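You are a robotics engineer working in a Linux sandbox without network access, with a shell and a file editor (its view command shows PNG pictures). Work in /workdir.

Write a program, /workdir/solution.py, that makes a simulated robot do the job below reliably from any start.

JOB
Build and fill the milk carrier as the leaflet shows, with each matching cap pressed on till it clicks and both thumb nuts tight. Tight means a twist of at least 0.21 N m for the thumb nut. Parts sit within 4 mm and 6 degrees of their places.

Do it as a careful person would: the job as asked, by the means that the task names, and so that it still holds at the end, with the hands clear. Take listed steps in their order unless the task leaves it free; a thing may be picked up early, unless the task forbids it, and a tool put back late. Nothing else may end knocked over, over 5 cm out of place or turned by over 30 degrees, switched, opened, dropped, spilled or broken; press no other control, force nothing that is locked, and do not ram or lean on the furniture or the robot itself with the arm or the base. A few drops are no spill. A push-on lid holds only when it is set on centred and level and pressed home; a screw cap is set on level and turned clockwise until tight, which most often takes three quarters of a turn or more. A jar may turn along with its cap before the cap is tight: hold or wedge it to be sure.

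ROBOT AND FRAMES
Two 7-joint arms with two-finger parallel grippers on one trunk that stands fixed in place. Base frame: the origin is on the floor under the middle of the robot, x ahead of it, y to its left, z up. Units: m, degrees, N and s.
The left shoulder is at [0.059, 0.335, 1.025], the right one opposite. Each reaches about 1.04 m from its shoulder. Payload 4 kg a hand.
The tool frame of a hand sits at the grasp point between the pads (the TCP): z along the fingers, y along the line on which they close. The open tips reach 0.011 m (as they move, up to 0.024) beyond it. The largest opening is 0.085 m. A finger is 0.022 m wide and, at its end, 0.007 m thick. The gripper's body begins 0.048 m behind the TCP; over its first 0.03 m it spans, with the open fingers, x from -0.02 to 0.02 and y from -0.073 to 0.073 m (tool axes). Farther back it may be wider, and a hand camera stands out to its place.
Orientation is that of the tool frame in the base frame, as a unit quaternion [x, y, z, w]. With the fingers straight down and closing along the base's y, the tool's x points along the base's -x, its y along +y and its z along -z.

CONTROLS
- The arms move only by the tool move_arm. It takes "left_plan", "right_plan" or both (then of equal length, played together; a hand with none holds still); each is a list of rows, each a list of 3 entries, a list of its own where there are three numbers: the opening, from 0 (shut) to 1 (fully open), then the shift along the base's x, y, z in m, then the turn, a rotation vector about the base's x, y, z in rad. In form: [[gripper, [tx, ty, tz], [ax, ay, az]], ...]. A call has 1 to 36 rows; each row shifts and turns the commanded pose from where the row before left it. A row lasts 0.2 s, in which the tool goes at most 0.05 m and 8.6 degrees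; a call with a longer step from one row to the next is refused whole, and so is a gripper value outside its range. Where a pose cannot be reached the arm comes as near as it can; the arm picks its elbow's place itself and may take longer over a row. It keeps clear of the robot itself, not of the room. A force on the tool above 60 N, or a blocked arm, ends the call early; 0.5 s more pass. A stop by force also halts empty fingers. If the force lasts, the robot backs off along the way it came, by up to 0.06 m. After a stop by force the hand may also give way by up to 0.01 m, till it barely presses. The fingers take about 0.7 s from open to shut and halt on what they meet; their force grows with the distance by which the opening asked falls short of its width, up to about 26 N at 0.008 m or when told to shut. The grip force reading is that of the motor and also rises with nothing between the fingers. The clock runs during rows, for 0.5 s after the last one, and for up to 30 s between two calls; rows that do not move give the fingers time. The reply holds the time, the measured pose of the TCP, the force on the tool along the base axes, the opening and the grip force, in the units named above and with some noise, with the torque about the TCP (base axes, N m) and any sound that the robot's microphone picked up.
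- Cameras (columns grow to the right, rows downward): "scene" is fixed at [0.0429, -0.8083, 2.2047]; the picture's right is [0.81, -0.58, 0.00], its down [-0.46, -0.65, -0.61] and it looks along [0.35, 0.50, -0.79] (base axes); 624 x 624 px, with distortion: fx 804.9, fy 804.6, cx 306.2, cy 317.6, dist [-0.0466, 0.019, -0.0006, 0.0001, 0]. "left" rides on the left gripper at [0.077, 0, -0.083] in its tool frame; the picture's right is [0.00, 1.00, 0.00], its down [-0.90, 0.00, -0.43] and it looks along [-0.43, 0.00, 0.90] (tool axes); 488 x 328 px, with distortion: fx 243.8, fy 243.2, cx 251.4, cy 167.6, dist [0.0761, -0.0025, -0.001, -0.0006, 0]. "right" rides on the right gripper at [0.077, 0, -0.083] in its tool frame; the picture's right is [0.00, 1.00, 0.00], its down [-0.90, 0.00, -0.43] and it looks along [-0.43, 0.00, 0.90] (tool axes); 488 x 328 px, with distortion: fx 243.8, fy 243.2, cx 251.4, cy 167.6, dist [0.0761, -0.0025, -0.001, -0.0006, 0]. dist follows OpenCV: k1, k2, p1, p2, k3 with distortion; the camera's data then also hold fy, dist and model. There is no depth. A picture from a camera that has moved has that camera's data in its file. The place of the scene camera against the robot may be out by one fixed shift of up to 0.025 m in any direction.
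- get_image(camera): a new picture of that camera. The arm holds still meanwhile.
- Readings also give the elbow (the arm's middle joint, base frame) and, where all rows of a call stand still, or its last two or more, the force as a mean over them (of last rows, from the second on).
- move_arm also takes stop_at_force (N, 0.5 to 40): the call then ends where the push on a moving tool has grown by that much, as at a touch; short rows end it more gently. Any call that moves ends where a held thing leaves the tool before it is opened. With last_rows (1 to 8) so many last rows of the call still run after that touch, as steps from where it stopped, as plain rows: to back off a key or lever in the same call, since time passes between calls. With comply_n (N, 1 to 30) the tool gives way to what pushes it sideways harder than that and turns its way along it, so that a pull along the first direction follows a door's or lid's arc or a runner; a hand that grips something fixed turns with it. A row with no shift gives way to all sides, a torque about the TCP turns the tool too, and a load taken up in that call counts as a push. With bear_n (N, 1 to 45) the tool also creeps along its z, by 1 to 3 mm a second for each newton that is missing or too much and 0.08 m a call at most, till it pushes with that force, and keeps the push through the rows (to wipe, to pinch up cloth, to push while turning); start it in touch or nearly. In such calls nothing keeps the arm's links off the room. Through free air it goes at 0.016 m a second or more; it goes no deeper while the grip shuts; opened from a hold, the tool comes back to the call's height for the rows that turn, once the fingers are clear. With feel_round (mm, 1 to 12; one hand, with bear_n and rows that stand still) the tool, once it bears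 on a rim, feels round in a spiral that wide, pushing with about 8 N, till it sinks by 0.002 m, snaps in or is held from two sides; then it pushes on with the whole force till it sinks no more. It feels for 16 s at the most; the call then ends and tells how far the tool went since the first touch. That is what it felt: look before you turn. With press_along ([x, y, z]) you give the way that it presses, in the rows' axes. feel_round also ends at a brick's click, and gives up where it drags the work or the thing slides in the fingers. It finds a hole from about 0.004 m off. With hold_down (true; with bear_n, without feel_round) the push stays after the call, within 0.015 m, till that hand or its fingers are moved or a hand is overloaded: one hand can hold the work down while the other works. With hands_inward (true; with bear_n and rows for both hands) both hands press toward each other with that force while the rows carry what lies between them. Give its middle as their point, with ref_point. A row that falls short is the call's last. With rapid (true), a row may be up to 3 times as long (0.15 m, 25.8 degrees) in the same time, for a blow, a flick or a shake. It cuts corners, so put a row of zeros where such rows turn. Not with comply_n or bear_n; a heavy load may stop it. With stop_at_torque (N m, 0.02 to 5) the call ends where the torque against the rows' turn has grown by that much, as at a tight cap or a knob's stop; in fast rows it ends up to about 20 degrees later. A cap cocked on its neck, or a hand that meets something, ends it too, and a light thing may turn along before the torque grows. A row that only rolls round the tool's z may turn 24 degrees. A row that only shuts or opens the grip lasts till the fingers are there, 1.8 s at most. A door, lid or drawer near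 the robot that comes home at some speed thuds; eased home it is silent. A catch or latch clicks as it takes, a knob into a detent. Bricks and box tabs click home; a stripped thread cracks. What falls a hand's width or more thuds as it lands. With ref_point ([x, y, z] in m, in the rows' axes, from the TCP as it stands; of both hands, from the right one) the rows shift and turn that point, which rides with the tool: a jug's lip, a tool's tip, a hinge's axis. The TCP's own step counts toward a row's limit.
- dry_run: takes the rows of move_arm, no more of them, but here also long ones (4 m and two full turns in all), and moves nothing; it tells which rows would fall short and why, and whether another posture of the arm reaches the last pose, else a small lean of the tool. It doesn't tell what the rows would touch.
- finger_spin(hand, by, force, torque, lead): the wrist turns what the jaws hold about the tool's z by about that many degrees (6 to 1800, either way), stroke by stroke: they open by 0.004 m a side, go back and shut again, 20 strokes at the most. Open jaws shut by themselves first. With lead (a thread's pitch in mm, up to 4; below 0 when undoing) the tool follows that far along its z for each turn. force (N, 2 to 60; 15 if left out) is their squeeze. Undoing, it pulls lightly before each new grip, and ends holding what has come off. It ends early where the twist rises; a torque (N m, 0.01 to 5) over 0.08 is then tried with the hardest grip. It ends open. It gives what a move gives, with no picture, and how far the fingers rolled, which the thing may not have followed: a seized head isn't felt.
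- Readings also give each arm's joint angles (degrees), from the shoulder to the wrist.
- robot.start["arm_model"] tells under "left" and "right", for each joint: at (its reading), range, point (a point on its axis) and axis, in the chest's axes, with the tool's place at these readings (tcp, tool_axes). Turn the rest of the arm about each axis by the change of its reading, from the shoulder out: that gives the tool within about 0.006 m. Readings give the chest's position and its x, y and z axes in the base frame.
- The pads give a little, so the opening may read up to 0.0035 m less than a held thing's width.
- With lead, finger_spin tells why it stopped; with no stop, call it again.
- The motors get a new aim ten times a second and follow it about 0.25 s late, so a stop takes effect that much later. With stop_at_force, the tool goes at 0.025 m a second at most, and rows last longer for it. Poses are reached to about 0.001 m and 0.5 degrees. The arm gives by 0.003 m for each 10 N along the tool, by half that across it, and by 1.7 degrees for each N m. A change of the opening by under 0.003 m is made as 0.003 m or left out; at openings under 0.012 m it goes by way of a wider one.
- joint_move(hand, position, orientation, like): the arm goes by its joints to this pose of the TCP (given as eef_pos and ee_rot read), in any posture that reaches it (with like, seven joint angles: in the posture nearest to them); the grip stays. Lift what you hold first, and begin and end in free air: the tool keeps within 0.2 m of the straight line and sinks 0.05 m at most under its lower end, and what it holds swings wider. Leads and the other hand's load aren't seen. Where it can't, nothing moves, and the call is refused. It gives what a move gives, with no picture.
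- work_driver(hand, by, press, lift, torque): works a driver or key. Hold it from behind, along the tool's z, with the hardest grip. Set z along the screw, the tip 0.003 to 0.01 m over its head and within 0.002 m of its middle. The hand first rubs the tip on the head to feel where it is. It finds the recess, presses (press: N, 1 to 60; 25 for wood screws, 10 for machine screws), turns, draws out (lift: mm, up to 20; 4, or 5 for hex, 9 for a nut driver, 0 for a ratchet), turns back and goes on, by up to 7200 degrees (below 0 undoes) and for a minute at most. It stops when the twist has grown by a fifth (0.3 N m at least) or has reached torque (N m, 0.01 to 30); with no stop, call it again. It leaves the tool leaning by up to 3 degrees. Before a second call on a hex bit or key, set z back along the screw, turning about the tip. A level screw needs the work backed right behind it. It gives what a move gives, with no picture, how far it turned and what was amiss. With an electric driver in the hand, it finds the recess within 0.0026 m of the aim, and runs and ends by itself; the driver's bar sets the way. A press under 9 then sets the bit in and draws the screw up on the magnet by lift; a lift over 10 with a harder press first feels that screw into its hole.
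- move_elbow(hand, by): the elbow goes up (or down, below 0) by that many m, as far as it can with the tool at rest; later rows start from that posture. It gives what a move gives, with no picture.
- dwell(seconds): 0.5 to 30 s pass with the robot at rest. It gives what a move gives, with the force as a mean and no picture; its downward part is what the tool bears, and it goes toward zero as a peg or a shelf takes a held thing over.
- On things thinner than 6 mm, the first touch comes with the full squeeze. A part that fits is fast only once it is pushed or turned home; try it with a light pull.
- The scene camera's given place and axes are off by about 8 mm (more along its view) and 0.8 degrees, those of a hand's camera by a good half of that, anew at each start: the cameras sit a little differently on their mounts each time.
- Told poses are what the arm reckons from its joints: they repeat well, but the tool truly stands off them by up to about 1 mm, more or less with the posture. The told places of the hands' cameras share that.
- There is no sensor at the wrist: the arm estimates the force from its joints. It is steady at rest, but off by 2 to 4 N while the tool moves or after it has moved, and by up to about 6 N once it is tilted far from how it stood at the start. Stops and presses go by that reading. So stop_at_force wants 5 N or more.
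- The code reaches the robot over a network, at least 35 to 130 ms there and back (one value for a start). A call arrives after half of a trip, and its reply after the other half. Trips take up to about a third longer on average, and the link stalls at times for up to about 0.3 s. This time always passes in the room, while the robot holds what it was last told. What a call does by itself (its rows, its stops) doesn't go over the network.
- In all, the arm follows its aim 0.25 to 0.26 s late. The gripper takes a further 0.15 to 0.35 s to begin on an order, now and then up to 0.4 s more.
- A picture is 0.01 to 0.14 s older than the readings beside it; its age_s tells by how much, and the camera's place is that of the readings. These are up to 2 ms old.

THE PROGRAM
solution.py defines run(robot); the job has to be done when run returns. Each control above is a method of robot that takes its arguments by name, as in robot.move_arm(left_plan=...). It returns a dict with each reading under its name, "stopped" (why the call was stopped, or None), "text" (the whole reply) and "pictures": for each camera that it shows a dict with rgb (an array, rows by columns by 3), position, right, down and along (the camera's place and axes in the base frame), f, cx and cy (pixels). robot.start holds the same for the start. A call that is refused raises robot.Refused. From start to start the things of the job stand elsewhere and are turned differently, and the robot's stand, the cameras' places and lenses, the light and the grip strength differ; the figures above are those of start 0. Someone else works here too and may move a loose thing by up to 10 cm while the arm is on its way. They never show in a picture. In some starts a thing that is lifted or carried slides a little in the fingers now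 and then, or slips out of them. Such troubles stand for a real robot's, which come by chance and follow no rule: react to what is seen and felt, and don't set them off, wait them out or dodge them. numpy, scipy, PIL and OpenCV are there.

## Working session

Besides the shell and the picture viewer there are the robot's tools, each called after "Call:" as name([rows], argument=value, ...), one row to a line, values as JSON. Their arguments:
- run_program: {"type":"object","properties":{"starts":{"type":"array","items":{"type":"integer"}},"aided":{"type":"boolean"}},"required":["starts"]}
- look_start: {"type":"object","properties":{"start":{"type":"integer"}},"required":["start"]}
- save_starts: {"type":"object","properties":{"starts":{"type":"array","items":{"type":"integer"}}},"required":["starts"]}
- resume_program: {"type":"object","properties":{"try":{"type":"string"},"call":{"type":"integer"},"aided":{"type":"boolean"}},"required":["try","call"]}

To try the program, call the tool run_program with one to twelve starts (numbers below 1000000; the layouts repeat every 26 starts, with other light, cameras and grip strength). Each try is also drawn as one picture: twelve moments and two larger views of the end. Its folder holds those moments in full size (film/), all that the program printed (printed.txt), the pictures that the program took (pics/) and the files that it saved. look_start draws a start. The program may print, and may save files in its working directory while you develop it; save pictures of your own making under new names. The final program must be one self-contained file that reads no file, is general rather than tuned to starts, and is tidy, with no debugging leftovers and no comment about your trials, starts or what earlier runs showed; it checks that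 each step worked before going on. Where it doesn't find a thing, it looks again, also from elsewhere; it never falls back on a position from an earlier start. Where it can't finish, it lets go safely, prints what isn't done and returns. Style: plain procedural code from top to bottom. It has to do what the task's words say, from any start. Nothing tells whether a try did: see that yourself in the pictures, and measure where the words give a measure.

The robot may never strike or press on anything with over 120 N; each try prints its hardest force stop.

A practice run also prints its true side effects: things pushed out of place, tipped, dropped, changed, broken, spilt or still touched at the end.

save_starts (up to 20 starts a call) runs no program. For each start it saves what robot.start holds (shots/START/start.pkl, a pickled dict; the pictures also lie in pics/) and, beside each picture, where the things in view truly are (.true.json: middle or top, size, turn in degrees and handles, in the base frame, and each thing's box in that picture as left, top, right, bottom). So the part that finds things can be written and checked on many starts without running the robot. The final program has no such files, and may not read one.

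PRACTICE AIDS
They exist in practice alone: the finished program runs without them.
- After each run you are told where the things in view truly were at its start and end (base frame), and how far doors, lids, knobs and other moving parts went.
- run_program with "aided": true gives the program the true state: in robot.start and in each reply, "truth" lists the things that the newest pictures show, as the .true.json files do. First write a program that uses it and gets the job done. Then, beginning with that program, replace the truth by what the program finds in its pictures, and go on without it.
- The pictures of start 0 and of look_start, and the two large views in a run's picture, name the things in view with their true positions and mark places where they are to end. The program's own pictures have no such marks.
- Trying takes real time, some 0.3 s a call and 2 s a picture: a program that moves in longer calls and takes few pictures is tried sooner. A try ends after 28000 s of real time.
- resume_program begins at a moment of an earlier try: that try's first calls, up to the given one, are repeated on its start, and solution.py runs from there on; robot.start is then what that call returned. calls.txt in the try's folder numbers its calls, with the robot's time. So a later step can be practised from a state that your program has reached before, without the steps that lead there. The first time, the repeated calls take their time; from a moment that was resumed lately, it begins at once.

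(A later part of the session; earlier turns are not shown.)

Call:
run_program(starts=[176,177,163,179,180,181,182,183,184,185,186,187])

```text
start 176: the program ran to its end; ended at 1420 s after 548 calls; force stops 0; side effects: none; picture: runs/039_start176/film.png
truly, at the start (base frame, m): carrier floor middle [0.703, 0.02, 0.844], turned -90.0 degrees; end board middle [0.725, 0.423, 0.835], turned -93.0 degrees; side board middle [0.721, 0.332, 0.78], turned -3.0 degrees; short divider middle [0.716, 0.226, 0.775], turned -93.0 degrees; freezer block middle [0.634, -0.153, 0.792], turned 163.0 degrees; end board middle [0.723, 0.375, 0.835], turned -93.0 degrees; side board middle [0.719, 0.298, 0.78], turned -3.0 degrees; short divider middle [0.714, 0.194, 0.775], turned -93.0 degrees; freezer block middle [0.704, -0.366, 0.792], turned 45.0 degrees; long divider middle [0.717, 0.262, 0.775], turned -3.0 degrees; handle bar middle [0.833, 0.021, 0.748], turned -81.0 degrees; plain milk bottle middle [0.65, -0.239, 0.81], turned 21.0 degrees; cacao milk bottle middle [0.554, -0.211, 0.81], turned -52.0 degrees; cacao milk bottle middle [0.745, -0.207, 0.81], turned -125.0 degrees; plain milk bottle middle [0.562, -0.312, 0.81], turned 92.0 degrees; thumb nut middle [0.552, -0.082, 0.748], turned -114.0 degrees
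truly, at the end (base frame, m): carrier floor middle [0.603, 0.023, 0.844], turned -86.0 degrees; end board middle [0.597, 0.111, 0.833], turned 94.0 degrees; side board middle [0.534, 0.019, 0.792], turned -86.0 degrees; freezer block middle [0.568, 0.021, 0.809], turned 94.0 degrees; end board middle [0.609, -0.065, 0.833], turned -86.0 degrees; side board middle [0.672, 0.028, 0.792], turned -86.0 degrees; short divider middle [0.602, 0.041, 0.787], turned -86.0 degrees; freezer block middle [0.638, 0.027, 0.809], turned 94.0 degrees; long divider middle [0.603, 0.023, 0.787], turned -86.0 degrees; handle bar middle [0.603, 0.024, 0.924], turned -86.0 degrees; cacao milk bottle middle [0.635, 0.078, 0.827], turned -61.0 degrees; plain milk bottle middle [0.563, 0.071, 0.827], turned 161.0 degrees; thumb nut middle [0.61, -0.085, 0.94], turned -141.0 degrees; thumb nut middle [0.596, 0.131, 0.94], turned 88.0 degrees; green cap middle [0.642, -0.025, 0.893], turned -158.0 degrees; red cap middle [0.635, 0.078, 0.893], turned 75.0 degrees
[548] [120] 71 wall 0.06 jm 20

start 177: the program ran to its end; ended at 2203 s after 801 calls; force stops 0; side effects: none; picture: runs/039_start177/film.png
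truly, at the start (base frame, m): carrier floor middle [0.72, 0.1, 0.844], turned -91.0 degrees; end board middle [0.738, 0.528, 0.835], turned -92.0 degrees; side board middle [0.735, 0.438, 0.78], turned -2.0 degrees; short divider middle [0.731, 0.332, 0.775], turned -92.0 degrees; freezer block middle [0.826, -0.262, 0.792], turned -64.0 degrees; end board middle [0.736, 0.481, 0.835], turned -92.0 degrees; side board middle [0.734, 0.404, 0.78], turned -2.0 degrees; short divider middle [0.73, 0.3, 0.775], turned -92.0 degrees; freezer block middle [0.561, 0.197, 0.792], turned 89.0 degrees; long divider middle [0.733, 0.368, 0.775], turned -2.0 degrees; handle bar middle [0.849, 0.113, 0.748], turned -97.0 degrees; plain milk bottle middle [0.573, -0.105, 0.81], turned -75.0 degrees; cacao milk bottle middle [0.721, -0.085, 0.81], turned 94.0 degrees; cacao milk bottle middle [0.73, -0.18, 0.81], turned -50.0 degrees; plain milk bottle middle [0.567, -0.195, 0.81], turned -60.0 degrees; thumb nut middle [0.56, 0.111, 0.748], turned 56.0 degrees
truly, at the end (base frame, m): carrier floor middle [0.604, 0.127, 0.844], turned -86.0 degrees; end board middle [0.738, 0.547, 0.835], turned -92.0 degrees; side board middle [0.735, 0.438, 0.78], turned -2.0 degrees; short divider middle [0.731, 0.332, 0.775], turned -92.0 degrees; freezer block middle [0.826, -0.262, 0.792], turned -64.0 degrees; end board middle [0.723, 0.518, 0.84], turned -92.0 degrees; side board middle [0.734, 0.404, 0.78], turned -2.0 degrees; short divider middle [0.73, 0.3, 0.775], turned -92.0 degrees; freezer block middle [0.664, -0.259, 0.792], turned 60.0 degrees; long divider middle [0.733, 0.368, 0.775], turned -2.0 degrees; handle bar middle [0.798, 0.109, 0.748], turned -74.0 degrees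; plain milk bottle middle [0.573, -0.105, 0.81], turned -75.0 degrees; cacao milk bottle middle [0.721, -0.085, 0.81], turned 94.0 degrees; cacao milk bottle middle [0.73, -0.18, 0.81], turned -50.0 degrees; plain milk bottle middle [0.567, -0.195, 0.81], turned -60.0 degrees; thumb nut middle [0.643, -0.16, 0.748], turned 26.0 degrees
DROP end board 1 133 z 95
LF end board 1 149 0.07 none
LF end board 1 181 0.08 tilt94 z47
LF end board 1 197 0.10 tilt90 z-0
FA end board 1 201
LF end board 1 216 0.11 tilt90 z-0
MISS 224
LF end board 1 236 0.11 tilt90 z-0
MISS 244
LF end board 1 260 0.11 tilt90 z-0
MISS 268
LF end board 1 289 0.11 tilt90 z-0
MISS 297
LF end board 1 309 0.11 tilt90 z-0
MISS 317
LF end board 1 334 0.11 tilt90 z0
TROUBLE 334 the end board could not be moved to a better place
MISS 344
LF end board 1 360 0.11 tilt90 z-0
MISS 368
LF end board 1 389 0.11 tilt90 z0
MISS 397
LF end board 1 416 0.11 tilt90 z-0
MISS 424
LF end board 1 440 0.11 tilt90 z-0
MISS 448
LF end board 1 469 0.11 tilt90 z0
MISS 477
LF end board 1 493 0.11 tilt90 z-0
TROUBLE 493 the end board could not be moved to a better place
MISS 504
LF end board 1 524 0.11 tilt90 z-0
MISS 535
LF end board 1 551 0.11 tilt90 z-0
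MISS 559
LF end board 1 574 0.11 tilt90 z-0
MISS 582
LF end board 1 598 0.11 tilt90 z-0
MISS 606
LF end board 1 627 0.11 tilt90 z-0
MISS 635
LF end board 1 647 0.11 tilt90 z-0
TROUBLE 647 the end board could not be moved to a better place
MISS 658
LF end board 1 678 0.11 tilt90 z0
MISS 686
LF end board 1 708 0.11 tilt90 z-0
MISS 716
LF end board 1 731 0.11 tilt90 z-0
MISS 739
LF end board 1 752 0.11 tilt90 z-0
MISS 760
LF end board 1 775 0.11 tilt90 z-0
MISS 783
LF end board 1 799 0.11 tilt90 z0
TROUBLE 799 the end board could not be moved to a better place
Not finished: the end board could not be moved to a better place. Not in place: 2 x end board, 1 x long divider, 2 x side board, 2 x short divider, 2 x block, 4 x bottle, 4 x cap, 1 x bar, 2 x nut. The thumb nuts are not known to be tight.
[801] [235] 1071 wall 0.17 jm 41

start 163: the program ran to its end; ended at 1606 s after 640 calls; force stops 0; side effects: none; picture: runs/039_start163/film.png
truly, at the start (base frame, m): carrier floor middle [0.709, -0.079, 0.844], turned -91.0 degrees; end board middle [0.758, 0.352, 0.835], turned -99.0 degrees; side board middle [0.743, 0.262, 0.78], turned -9.0 degrees; short divider middle [0.726, 0.158, 0.775], turned -99.0 degrees; freezer block middle [0.516, -0.104, 0.792], turned -176.0 degrees; end board middle [0.751, 0.305, 0.835], turned -99.0 degrees; side board middle [0.738, 0.229, 0.78], turned -9.0 degrees; short divider middle [0.721, 0.126, 0.775], turned -99.0 degrees; freezer block middle [0.532, -0.268, 0.792], turned -137.0 degrees; long divider middle [0.732, 0.193, 0.775], turned -9.0 degrees; handle bar middle [0.852, -0.108, 0.748], turned -84.0 degrees; plain milk bottle middle [0.699, -0.263, 0.81], turned -59.0 degrees; cacao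 milk bottle middle [0.605, -0.426, 0.81], turned 115.0 degrees; cacao milk bottle middle [0.612, -0.279, 0.81], turned -7.0 degrees; plain milk bottle middle [0.839, -0.285, 0.81], turned 86.0 degrees; thumb nut middle [0.577, -0.04, 0.748], turned -168.0 degrees
truly, at the end (base frame, m): carrier floor middle [0.604, -0.042, 0.844], turned -86.0 degrees; end board middle [0.598, 0.046, 0.833], turned 94.0 degrees; side board middle [0.535, -0.047, 0.792], turned -86.0 degrees; short divider middle [0.605, -0.06, 0.787], turned -86.0 degrees; freezer block middle [0.639, -0.04, 0.809], turned 94.0 degrees; end board middle [0.61, -0.13, 0.833], turned -86.0 degrees; side board middle [0.673, -0.038, 0.792], turned -86.0 degrees; short divider middle [0.602, -0.025, 0.787], turned -86.0 degrees; freezer block middle [0.569, -0.044, 0.809], turned -86.0 degrees; long divider middle [0.604, -0.042, 0.787], turned -86.0 degrees; handle bar middle [0.604, -0.042, 0.924], turned -86.0 degrees; plain milk bottle middle [0.565, 0.007, 0.827], turned 6.0 degrees; cacao milk bottle middle [0.635, 0.01, 0.827], turned -155.0 degrees; cacao milk bottle middle [0.572, -0.095, 0.827], turned 90.0 degrees; plain milk bottle middle [0.643, -0.09, 0.827], turned 16.0 degrees; thumb nut middle [0.597, 0.066, 0.94], turned 147.0 degrees
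DROP bottle 4 344 z 176
LF bottle 4 363 -0.01 none
LF bottle 4 398 0.14 tilt0 z0
LF bottle 4 413 0.21 tilt0 z0
WD 503
[640] [150] 133 wall 0.11 jm 13

start 179: the program ran to its end; ended at 1232 s after 479 calls; force stops 0; side effects: none; picture: runs/039_start179/film.png
truly, at the start (base frame, m): carrier floor middle [0.403, -0.612, 0.844], turned -132.0 degrees; end board middle [0.71, -0.328, 0.835], turned -136.0 degrees; side board middle [0.645, -0.391, 0.78], turned -46.0 degrees; short divider middle [0.569, -0.465, 0.775], turned -136.0 degrees; freezer block middle [0.047, -0.711, 0.792], turned 133.0 degrees; end board middle [0.675, -0.361, 0.835], turned -136.0 degrees; side board middle [0.62, -0.415, 0.78], turned -46.0 degrees; short divider middle [0.546, -0.488, 0.775], turned -136.0 degrees; freezer block middle [0.249, -0.539, 0.792], turned -167.0 degrees; long divider middle [0.595, -0.44, 0.775], turned -46.0 degrees; handle bar middle [0.506, -0.726, 0.748], turned -146.0 degrees; plain milk bottle middle [0.359, -0.824, 0.81], turned -10.0 degrees; cacao milk bottle middle [0.181, -0.84, 0.81], turned 116.0 degrees; cacao milk bottle middle [0.265, -0.767, 0.81], turned 101.0 degrees; plain milk bottle middle [0.097, -0.769, 0.81], turned 10.0 degrees; thumb nut middle [0.133, -0.656, 0.748], turned -33.0 degrees
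truly, at the end (base frame, m): carrier floor middle [0.403, -0.612, 0.844], turned -132.0 degrees; end board middle [0.462, -0.548, 0.833], turned 48.0 degrees; side board middle [0.352, -0.567, 0.792], turned 48.0 degrees; short divider middle [0.415, -0.599, 0.787], turned -133.0 degrees; freezer block middle [0.377, -0.588, 0.809], turned -132.0 degrees; end board middle [0.344, -0.677, 0.833], turned -132.0 degrees; side board middle [0.454, -0.659, 0.792], turned 47.0 degrees; short divider middle [0.391, -0.626, 0.787], turned -132.0 degrees; freezer block middle [0.43, -0.637, 0.809], turned -132.0 degrees; long divider middle [0.403, -0.613, 0.787], turned 48.0 degrees; handle bar middle [0.403, -0.612, 0.924], turned -133.0 degrees; plain milk bottle middle [0.409, -0.551, 0.827], turned 68.0 degrees; cacao milk bottle middle [0.343, -0.625, 0.827], turned 89.0 degrees; cacao milk bottle middle [0.464, -0.598, 0.827], turned 62.0 degrees; plain milk bottle middle [0.395, -0.673, 0.827], turned 119.0 degrees; thumb nut middle [0.33, -0.692, 0.94], turned -13.0 degrees
[479] [106] 67 wall 0.17 jm 0

start 180: the program ran to its end; ended at 1352 s after 531 calls; force stops 0; side effects: none; picture: runs/039_start180/film.png
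truly, at the start (base frame, m): carrier floor middle [0.706, 0.017, 0.844], turned -97.0 degrees; end board middle [0.708, 0.43, 0.835], turned -90.0 degrees; side board middle [0.708, 0.339, 0.78], turned 0.0 degrees; short divider middle [0.708, 0.233, 0.775], turned -90.0 degrees; freezer block middle [0.587, -0.197, 0.792], turned 30.0 degrees; end board middle [0.708, 0.382, 0.835], turned -90.0 degrees; side board middle [0.708, 0.305, 0.78], turned 0.0 degrees; short divider middle [0.708, 0.201, 0.775], turned -90.0 degrees; freezer block middle [0.506, 0.038, 0.792], turned -5.0 degrees; long divider middle [0.708, 0.269, 0.775], turned 0.0 degrees; handle bar middle [0.839, 0.03, 0.748], turned -88.0 degrees; plain milk bottle middle [0.748, -0.196, 0.81], turned -109.0 degrees; cacao milk bottle middle [0.781, -0.301, 0.81], turned 177.0 degrees; cacao milk bottle middle [0.553, -0.346, 0.81], turned 26.0 degrees; plain milk bottle middle [0.653, -0.299, 0.81], turned 99.0 degrees; thumb nut middle [0.568, -0.018, 0.748], turned 76.0 degrees
truly, at the end (base frame, m): carrier floor middle [0.603, 0.029, 0.844], turned -86.0 degrees; end board middle [0.598, 0.117, 0.833], turned 94.0 degrees; side board middle [0.672, 0.034, 0.792], turned -87.0 degrees; short divider middle [0.605, 0.01, 0.787], turned -87.0 degrees; freezer block middle [0.567, 0.026, 0.809], turned 93.0 degrees; end board middle [0.609, -0.059, 0.833], turned -86.0 degrees; side board middle [0.535, 0.024, 0.792], turned -86.0 degrees; short divider middle [0.602, 0.047, 0.787], turned -86.0 degrees; freezer block middle [0.639, 0.031, 0.809], turned -86.0 degrees; long divider middle [0.603, 0.029, 0.787], turned -86.0 degrees; handle bar middle [0.603, 0.029, 0.924], turned -87.0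 degrees; plain milk bottle middle [0.641, -0.019, 0.827], turned -60.0 degrees; cacao milk bottle middle [0.634, 0.082, 0.827], turned -104.0 degrees; cacao milk bottle middle [0.571, -0.023, 0.827], turned 119.0 degrees; plain milk bottle middle [0.565, 0.078, 0.827], turned 162.0 degrees; thumb nut middle [0.61, -0.079, 0.94], turned 81.0 degrees
[531] [121] 75 wall 0.13 jm 2

start 181: the program ran to its end; ended at 1346 s after 501 calls; force stops 0; side effects: none; picture: runs/039_start181/film.png
truly, at the start (base frame, m): carrier floor middle [0.415, -0.576, 0.844], turned -138.0 degrees; end board middle [0.699, -0.303, 0.835], turned -135.0 degrees; side board middle [0.634, -0.367, 0.78], turned -45.0 degrees; short divider middle [0.559, -0.442, 0.775], turned -135.0 degrees; freezer block middle [0.142, -0.776, 0.792], turned 31.0 degrees; end board middle [0.665, -0.337, 0.835], turned -135.0 degrees; side board middle [0.61, -0.391, 0.78], turned -45.0 degrees; short divider middle [0.537, -0.465, 0.775], turned -135.0 degrees; freezer block middle [0.018, -0.759, 0.792], turned 107.0 degrees; long divider middle [0.585, -0.416, 0.775], turned -45.0 degrees; handle bar middle [0.588, -0.623, 0.748], turned -142.0 degrees; plain milk bottle middle [0.217, -0.636, 0.81], turned 58.0 degrees; cacao milk bottle middle [0.276, -0.765, 0.81], turned -70.0 degrees; cacao milk bottle middle [0.306, -0.875, 0.81], turned -145.0 degrees; plain milk bottle middle [0.16, -0.876, 0.81], turned -164.0 degrees; thumb nut middle [0.369, -0.376, 0.748], turned 11.0 degrees
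truly, at the end (base frame, m): carrier floor middle [0.415, -0.576, 0.844], turned -138.0 degrees; end board middle [0.48, -0.516, 0.833], turned 43.0 degrees; side board middle [0.369, -0.524, 0.792], turned 43.0 degrees; short divider middle [0.402, -0.588, 0.787], turned -137.0 degrees; freezer block middle [0.439, -0.601, 0.809], turned 42.0 degrees; end board middle [0.35, -0.635, 0.833], turned -138.0 degrees; side board middle [0.462, -0.626, 0.792], turned 43.0 degrees; short divider middle [0.428, -0.563, 0.787], turned -137.0 degrees; freezer block middle [0.392, -0.549, 0.809], turned -138.0 degrees; long divider middle [0.415, -0.575, 0.787], turned 43.0 degrees; handle bar middle [0.415, -0.575, 0.924], turned -138.0 degrees; plain milk bottle middle [0.403, -0.636, 0.827], turned 132.0 degrees; cacao milk bottle middle [0.355, -0.583, 0.827], turned -131.0 degrees; cacao milk bottle middle [0.476, -0.567, 0.827], turned -43.0 degrees; plain milk bottle middle [0.428, -0.515, 0.827], turned -77.0 degrees; thumb nut middle [0.495, -0.503, 0.94], turned -89.0 degrees
[501] [106] 69 wall 0.2 jm 0

start 182: the program ran to its end; ended at 1313 s after 541 calls; force stops 0; side effects: none; picture: runs/039_start182/film.png
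truly, at the start (base frame, m): carrier floor middle [0.697, 0.019, 0.844], turned -92.0 degrees; end board middle [0.756, 0.425, 0.835], turned -91.0 degrees; side board middle [0.753, 0.334, 0.78], turned -1.0 degrees; short divider middle [0.751, 0.228, 0.775], turned -91.0 degrees; freezer block middle [0.607, -0.35, 0.792], turned 117.0 degrees; end board middle [0.754, 0.377, 0.835], turned -91.0 degrees; side board middle [0.752, 0.3, 0.78], turned -1.0 degrees; short divider middle [0.75, 0.196, 0.775], turned -91.0 degrees; freezer block middle [0.765, -0.275, 0.792], turned -89.0 degrees; long divider middle [0.751, 0.264, 0.775], turned -1.0 degrees; handle bar middle [0.826, 0.037, 0.748], turned -89.0 degrees; plain milk bottle middle [0.693, -0.352, 0.81], turned 51.0 degrees; cacao milk bottle middle [0.706, -0.207, 0.81], turned 111.0 degrees; cacao milk bottle middle [0.617, -0.241, 0.81], turned 54.0 degrees; plain milk bottle middle [0.804, -0.158, 0.81], turned -90.0 degrees; thumb nut middle [0.549, -0.106, 0.748], turned -88.0 degrees
truly, at the end (base frame, m): carrier floor middle [0.603, 0.025, 0.844], turned -86.0 degrees; end board middle [0.597, 0.113, 0.833], turned 94.0 degrees; side board middle [0.672, 0.029, 0.792], turned -86.0 degrees; short divider middle [0.604, 0.006, 0.787], turned -86.0 degrees; freezer block middle [0.568, 0.022, 0.809], turned 94.0 degrees; end board middle [0.609, -0.064, 0.833], turned -86.0 degrees; side board middle [0.534, 0.02, 0.792], turned -86.0 degrees; short divider middle [0.602, 0.041, 0.787], turned -86.0 degrees; freezer block middle [0.639, 0.027, 0.809], turned -86.0 degrees; long divider middle [0.603, 0.024, 0.787], turned -86.0 degrees; handle bar middle [0.603, 0.025, 0.924], turned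 -86.0 degrees; plain milk bottle middle [0.565, 0.072, 0.827], turned 115.0 degrees; cacao milk bottle middle [0.572, -0.028, 0.827], turned -170.0 degrees; cacao milk bottle middle [0.636, 0.076, 0.827], turned 120.0 degrees; plain milk bottle middle [0.642, -0.024, 0.827], turned -26.0 degrees; thumb nut middle [0.596, 0.132, 0.94], turned 73.0 degrees
FA cap 1 375
[541] [119] 73 wall 0.09 jm 8

start 183: the program ran to its end; ended at 1397 s after 569 calls; force stops 0; side effects: none; picture: runs/039_start183/film.png
truly, at the start (base frame, m): carrier floor middle [0.714, -0.01, 0.844], turned -94.0 degrees; end board middle [0.765, 0.395, 0.835], turned -95.0 degrees; side board middle [0.757, 0.304, 0.78], turned -5.0 degrees; short divider middle [0.749, 0.198, 0.775], turned -95.0 degrees; freezer block middle [0.537, 0.012, 0.792], turned -137.0 degrees; end board middle [0.761, 0.347, 0.835], turned -95.0 degrees; side board middle [0.755, 0.27, 0.78], turned -5.0 degrees; short divider middle [0.746, 0.167, 0.775], turned -95.0 degrees; freezer block middle [0.756, -0.21, 0.792], turned 126.0 degrees; long divider middle [0.752, 0.234, 0.775], turned -5.0 degrees; handle bar middle [0.861, -0.057, 0.748], turned -92.0 degrees; plain milk bottle middle [0.632, -0.219, 0.81], turned -82.0 degrees; cacao milk bottle middle [0.566, -0.312, 0.81], turned 36.0 degrees; cacao milk bottle middle [0.806, -0.325, 0.81], turned -79.0 degrees; plain milk bottle middle [0.644, -0.402, 0.81], turned -4.0 degrees; thumb nut middle [0.569, 0.09, 0.748], turned -23.0 degrees
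truly, at the end (base frame, m): carrier floor middle [0.603, -0.001, 0.844], turned -86.0 degrees; end board middle [0.597, 0.087, 0.833], turned 94.0 degrees; side board middle [0.535, -0.006, 0.792], turned -86.0 degrees; short divider middle [0.605, -0.019, 0.787], turned -86.0 degrees; freezer block middle [0.569, -0.003, 0.809], turned -86.0 degrees; end board middle [0.61, -0.088, 0.833], turned -86.0 degrees; side board middle [0.672, 0.004, 0.792], turned -86.0 degrees; short divider middle [0.603, 0.017, 0.787], turned -86.0 degrees; freezer block middle [0.638, 0.002, 0.809], turned 94.0 degrees; long divider middle [0.603, -0.001, 0.787], turned -86.0 degrees; handle bar middle [0.603, -0.001, 0.924], turned -86.0 degrees; plain milk bottle middle [0.565, 0.049, 0.827], turned -35.0 degrees; cacao milk bottle middle [0.572, -0.054, 0.827], turned 130.0 degrees; cacao milk bottle middle [0.635, 0.053, 0.827], turned -1.0 degrees; thumb nut middle [0.596, 0.107, 0.94], turned -122.0 degrees; thumb nut middle [0.611, -0.108, 0.94], turned -143.0 degrees
[569] [124] 74 wall 0.2 jm 10

start 184: the program ran to its end; ended at 2199 s after 905 calls; force stops 0; side effects: none; picture: runs/039_start184/film.png
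truly, at the start (base frame, m): carrier floor middle [0.709, -0.08, 0.844], turned -89.0 degrees; end board middle [0.696, 0.335, 0.835], turned -88.0 degrees; side board middle [0.7, 0.244, 0.78], turned 2.0 degrees; short divider middle [0.703, 0.138, 0.775], turned -88.0 degrees; freezer block middle [0.574, -0.256, 0.792], turned 35.0 degrees; end board middle [0.698, 0.287, 0.835], turned -88.0 degrees; side board middle [0.701, 0.21, 0.78], turned 2.0 degrees; short divider middle [0.704, 0.106, 0.775], turned -88.0 degrees; freezer block middle [0.683, -0.357, 0.792], turned 18.0 degrees; long divider middle [0.702, 0.174, 0.775], turned 2.0 degrees; handle bar middle [0.882, -0.102, 0.748], turned -93.0 degrees; plain milk bottle middle [0.77, -0.307, 0.81], turned -171.0 degrees; cacao milk bottle middle [0.675, -0.449, 0.81], turned 50.0 degrees; cacao milk bottle middle [0.574, -0.391, 0.81], turned -102.0 degrees; plain milk bottle middle [0.559, -0.495, 0.81], turned 145.0 degrees; thumb nut middle [0.503, -0.208, 0.748], turned 29.0 degrees
truly, at the end (base frame, m): carrier floor middle [0.604, -0.066, 0.844], turned -86.0 degrees; end board middle [0.61, -0.153, 0.833], turned -86.0 degrees; side board middle [0.673, -0.061, 0.792], turned -86.0 degrees; short divider middle [0.606, -0.084, 0.787], turned -86.0 degrees; freezer block middle [0.639, -0.062, 0.809], turned 94.0 degrees; end board middle [0.598, 0.022, 0.833], turned 94.0 degrees; side board middle [0.535, -0.07, 0.792], turned -86.0 degrees; short divider middle [0.603, -0.048, 0.787], turned -86.0 degrees; freezer block middle [0.568, -0.069, 0.809], turned 95.0 degrees; long divider middle [0.604, -0.066, 0.787], turned -86.0 degrees; handle bar middle [0.842, -0.093, 0.748],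 turned -109.0 degrees; plain milk bottle middle [0.77, -0.307, 0.81], turned -171.0 degrees; cacao milk bottle middle [0.573, -0.119, 0.827], turned 155.0 degrees; cacao milk bottle middle [0.662, -0.349, 0.81], turned -92.0 degrees; plain milk bottle middle [0.566, -0.018, 0.827], turned -133.0 degrees; thumb nut middle [0.664, -0.26, 0.748], turned 15.0 degrees
DROP bottle 2 353 z 51
LF bottle 2 368 0.01 none
LF bottle 2 396 0.01 none
LF bottle 2 406 0.02 none
LF bottle 2 425 0.01 none
LF bottle 2 456 0.01 none
LF bottle 2 474 0.00 none
LF bottle 2 491 0.01 none
TROUBLE 491 the bottle was not found again
FA bottle 2 495
LF bottle 2 507 0.01 none
LF bottle 2 537 0.01 none
LF bottle 2 554 0.05 none
LF bottle 2 568 0.04 none
LF bottle 2 599 0.01 none
LF bottle 2 618 0.00 none
LF bottle 2 629 0.04 none
TROUBLE 629 the bottle was not found again
FA bottle 2 633
LF bottle 2 644 0.01 none
LF bottle 2 672 0.01 none
LF bottle 2 684 0.04 none
LF bottle 2 698 0.03 none
LF bottle 2 729 0.01 none
LF bottle 2 753 0.00 none
LF bottle 2 770 0.01 none
TROUBLE 770 the bottle was not found again
FA bottle 2 774
LF bottle 2 785 0.01 none
LF bottle 2 814 0.01 none
LF bottle 2 832 0.01 none
LF bottle 2 842 0.07 none
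LF bottle 2 873 0.01 none
LF bottle 2 889 0.00 none
LF bottle 2 903 0.02 none
TROUBLE 903 the bottle was not found again
Not finished: the bottle was not found again. Not in place: 2 x bottle, 4 x cap, 1 x bar, 2 x nut. The thumb nuts are not known to be tight.
[905] [296] 637 wall 0.13 jm 37

start 185: the program ran to its end; ended at 556 s after 289 calls; force stops 0; side effects: none; picture: runs/039_start185/film.png
truly, at the start (base frame, m): carrier floor middle [0.718, -0.091, 0.844], turned -86.0 degrees; end board middle [0.705, 0.333, 0.835], turned -102.0 degrees; side board middle [0.687, 0.244, 0.78], turned -12.0 degrees; short divider middle [0.665, 0.14, 0.775], turned -102.0 degrees; freezer block middle [0.679, -0.439, 0.792], turned 2.0 degrees; end board middle [0.695, 0.286, 0.835], turned -102.0 degrees; side board middle [0.68, 0.211, 0.78], turned -12.0 degrees; short divider middle [0.659, 0.109, 0.775], turned -102.0 degrees; freezer block middle [0.517, -0.092, 0.792], turned -112.0 degrees; long divider middle [0.672, 0.176, 0.775], turned -12.0 degrees; handle bar middle [0.854, -0.038, 0.748], turned -97.0 degrees; plain milk bottle middle [0.627, -0.284, 0.81], turned 5.0 degrees; cacao milk bottle middle [0.77, -0.391, 0.81], turned -37.0 degrees; cacao milk bottle middle [0.582, -0.395, 0.81], turned 68.0 degrees; plain milk bottle middle [0.521, -0.486, 0.81], turned -41.0 degrees; thumb nut middle [0.582, -0.119, 0.748], turned 149.0 degrees
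truly, at the end (base frame, m): carrier floor middle [0.605, -0.07, 0.844], turned -86.0 degrees; end board middle [0.599, 0.018, 0.833], turned 94.0 degrees; side board middle [0.687, 0.244, 0.78], turned -12.0 degrees; short divider middle [0.664, 0.137, 0.775], turned -102.0 degrees; freezer block middle [0.679, -0.439, 0.792], turned 2.0 degrees; end board middle [0.611, -0.157, 0.833], turned -86.0 degrees; side board middle [0.681, 0.216, 0.78], turned -12.0 degrees; short divider middle [0.659, 0.109, 0.775], turned -102.0 degrees; freezer block middle [0.685, -0.34, 0.792], turned -30.0 degrees; long divider middle [0.605, -0.07, 0.787], turned -86.0 degrees; handle bar middle [0.808, -0.079, 0.748], turned -106.0 degrees; plain milk bottle middle [0.627, -0.284, 0.81], turned 5.0 degrees; cacao milk bottle middle [0.77, -0.391, 0.81], turned -37.0 degrees; cacao milk bottle middle [0.582, -0.395, 0.81], turned 68.0 degrees; plain milk bottle middle [0.521, -0.486, 0.81], turned -41.0 degrees; thumb nut middle [0.544, -0.259, 0.748], turned 149.0 degrees
FA bar 1 111
DROP long divider 179 z 139
LF long divider 197 0.18 tilt90 z17
HO True 216
TROUBLE 283 the side board could not be moved to a better place
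TROUBLE 285 the side board could not be moved to a better place
TROUBLE 286 the side board could not be moved to a better place
TROUBLE 287 the side board could not be moved to a better place
Not finished: the side board could not be moved to a better place. Not in place: 2 x side board, 2 x short divider, 2 x block, 4 x bottle, 4 x cap, 1 x bar, 2 x nut. The thumb nuts are not known to be tight.
[289] [69] 85 wall 0.12 jm 20

start 186: the program ran to its end; ended at 1376 s after 540 calls; force stops 0; side effects: none; picture: runs/039_start186/film.png
truly, at the start (base frame, m): carrier floor middle [0.703, -0.03, 0.844], turned -90.0 degrees; end board middle [0.712, 0.362, 0.835], turned -90.0 degrees; side board middle [0.712, 0.271, 0.78], turned 0.0 degrees; short divider middle [0.712, 0.165, 0.775], turned -90.0 degrees; freezer block middle [0.876, -0.352, 0.792], turned 8.0 degrees; end board middle [0.712, 0.314, 0.835], turned -90.0 degrees; side board middle [0.712, 0.237, 0.78], turned 0.0 degrees; short divider middle [0.712, 0.133, 0.775], turned -90.0 degrees; freezer block middle [0.548, -0.04, 0.792], turned 99.0 degrees; long divider middle [0.712, 0.201, 0.775], turned 0.0 degrees; handle bar middle [0.848, -0.032, 0.748], turned -85.0 degrees; plain milk bottle middle [0.71, -0.242, 0.81], turned 12.0 degrees; cacao milk bottle middle [0.532, -0.351, 0.81], turned -94.0 degrees; cacao milk bottle middle [0.735, -0.329, 0.81], turned 101.0 degrees; plain milk bottle middle [0.857, -0.214, 0.81], turned -87.0 degrees; thumb nut middle [0.621, -0.232, 0.748], turned -72.0 degrees
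truly, at the end (base frame, m): carrier floor middle [0.604, -0.039, 0.844], turned -86.0 degrees; end board middle [0.61, -0.128, 0.833], turned -86.0 degrees; side board middle [0.673, -0.034, 0.792], turned -86.0 degrees; short divider middle [0.606, -0.058, 0.787], turned -85.0 degrees; freezer block middle [0.569, -0.043, 0.809], turned 94.0 degrees; end board middle [0.597, 0.049, 0.833], turned 94.0 degrees; side board middle [0.535, -0.046, 0.792], turned -86.0 degrees; short divider middle [0.602, -0.021, 0.787], turned -85.0 degrees; freezer block middle [0.639, -0.037, 0.809], turned 94.0 degrees; long divider middle [0.604, -0.04, 0.787], turned -86.0 degrees; handle bar middle [0.604, -0.04, 0.924], turned -86.0 degrees; plain milk bottle middle [0.564, 0.008, 0.827], turned 61.0 degrees; cacao milk bottle middle [0.636, 0.013, 0.827], turned -14.0 degrees; cacao milk bottle middle [0.573, -0.093, 0.827], turned -164.0 degrees; plain milk bottle middle [0.644, -0.087, 0.827], turned -158.0 degrees; thumb nut middle [0.612, -0.147, 0.94], turned -68.0 degrees
WD 446
[540] [121] 69 wall 0.13 jm 0

start 187: the program ran to its end; ended at 1342 s after 530 calls; force stops 0; side effects: none; picture: runs/039_start187/film.png
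truly, at the start (base frame, m): carrier floor middle [0.697, 0.037, 0.844], turned -95.0 degrees; end board middle [0.75, 0.464, 0.835], turned -89.0 degrees; side board middle [0.752, 0.373, 0.78], turned 1.0 degrees; short divider middle [0.754, 0.267, 0.775], turned -89.0 degrees; freezer block middle [0.547, -0.143, 0.792], turned -133.0 degrees; end board middle [0.751, 0.416, 0.835], turned -89.0 degrees; side board middle [0.753, 0.339, 0.78], turned 1.0 degrees; short divider middle [0.755, 0.235, 0.775], turned -89.0 degrees; freezer block middle [0.793, -0.359, 0.792], turned 179.0 degrees; long divider middle [0.753, 0.303, 0.775], turned 1.0 degrees; handle bar middle [0.863, -0.011, 0.748], turned -90.0 degrees; plain milk bottle middle [0.564, -0.256, 0.81], turned 41.0 degrees; cacao milk bottle middle [0.68, -0.275, 0.81], turned 78.0 degrees; cacao milk bottle middle [0.887, -0.25, 0.81], turned -128.0 degrees; plain milk bottle middle [0.581, -0.344, 0.81], turned -75.0 degrees; thumb nut middle [0.707, -0.174, 0.748], turned -141.0 degrees
truly, at the end (base frame, m): carrier floor middle [0.604, 0.058, 0.844], turned -86.0 degrees; end board middle [0.597, 0.146, 0.833], turned 94.0 degrees; side board middle [0.535, 0.054, 0.792], turned -86.0 degrees; freezer block middle [0.639, 0.061, 0.809], turned -86.0 degrees; end board middle [0.61, -0.03, 0.833], turned -86.0 degrees; side board middle [0.672, 0.063, 0.792], turned -86.0 degrees; short divider middle [0.601, 0.076, 0.787], turned -86.0 degrees; freezer block middle [0.567, 0.056, 0.809], turned 94.0 degrees; handle bar middle [0.603, 0.059, 0.924], turned -86.0 degrees; cacao milk bottle middle [0.571, 0.005, 0.827], turned 173.0 degrees; cacao milk bottle middle [0.636, 0.111, 0.827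], turned -50.0 degrees; plain milk bottle middle [0.565, 0.108, 0.827], turned -11.0 degrees; thumb nut middle [0.611, -0.05, 0.94], turned -122.0 degrees; thumb nut middle [0.596, 0.166, 0.94], turned 170.0 degrees; green cap middle [0.642, 0.01, 0.893], turned -172.0 degrees; red cap middle [0.571, 0.005, 0.893], turned -178.0 degrees
FA bar 1 92
FA cap 4 409
[530] [127] 76 wall 0.11 jm 0
```

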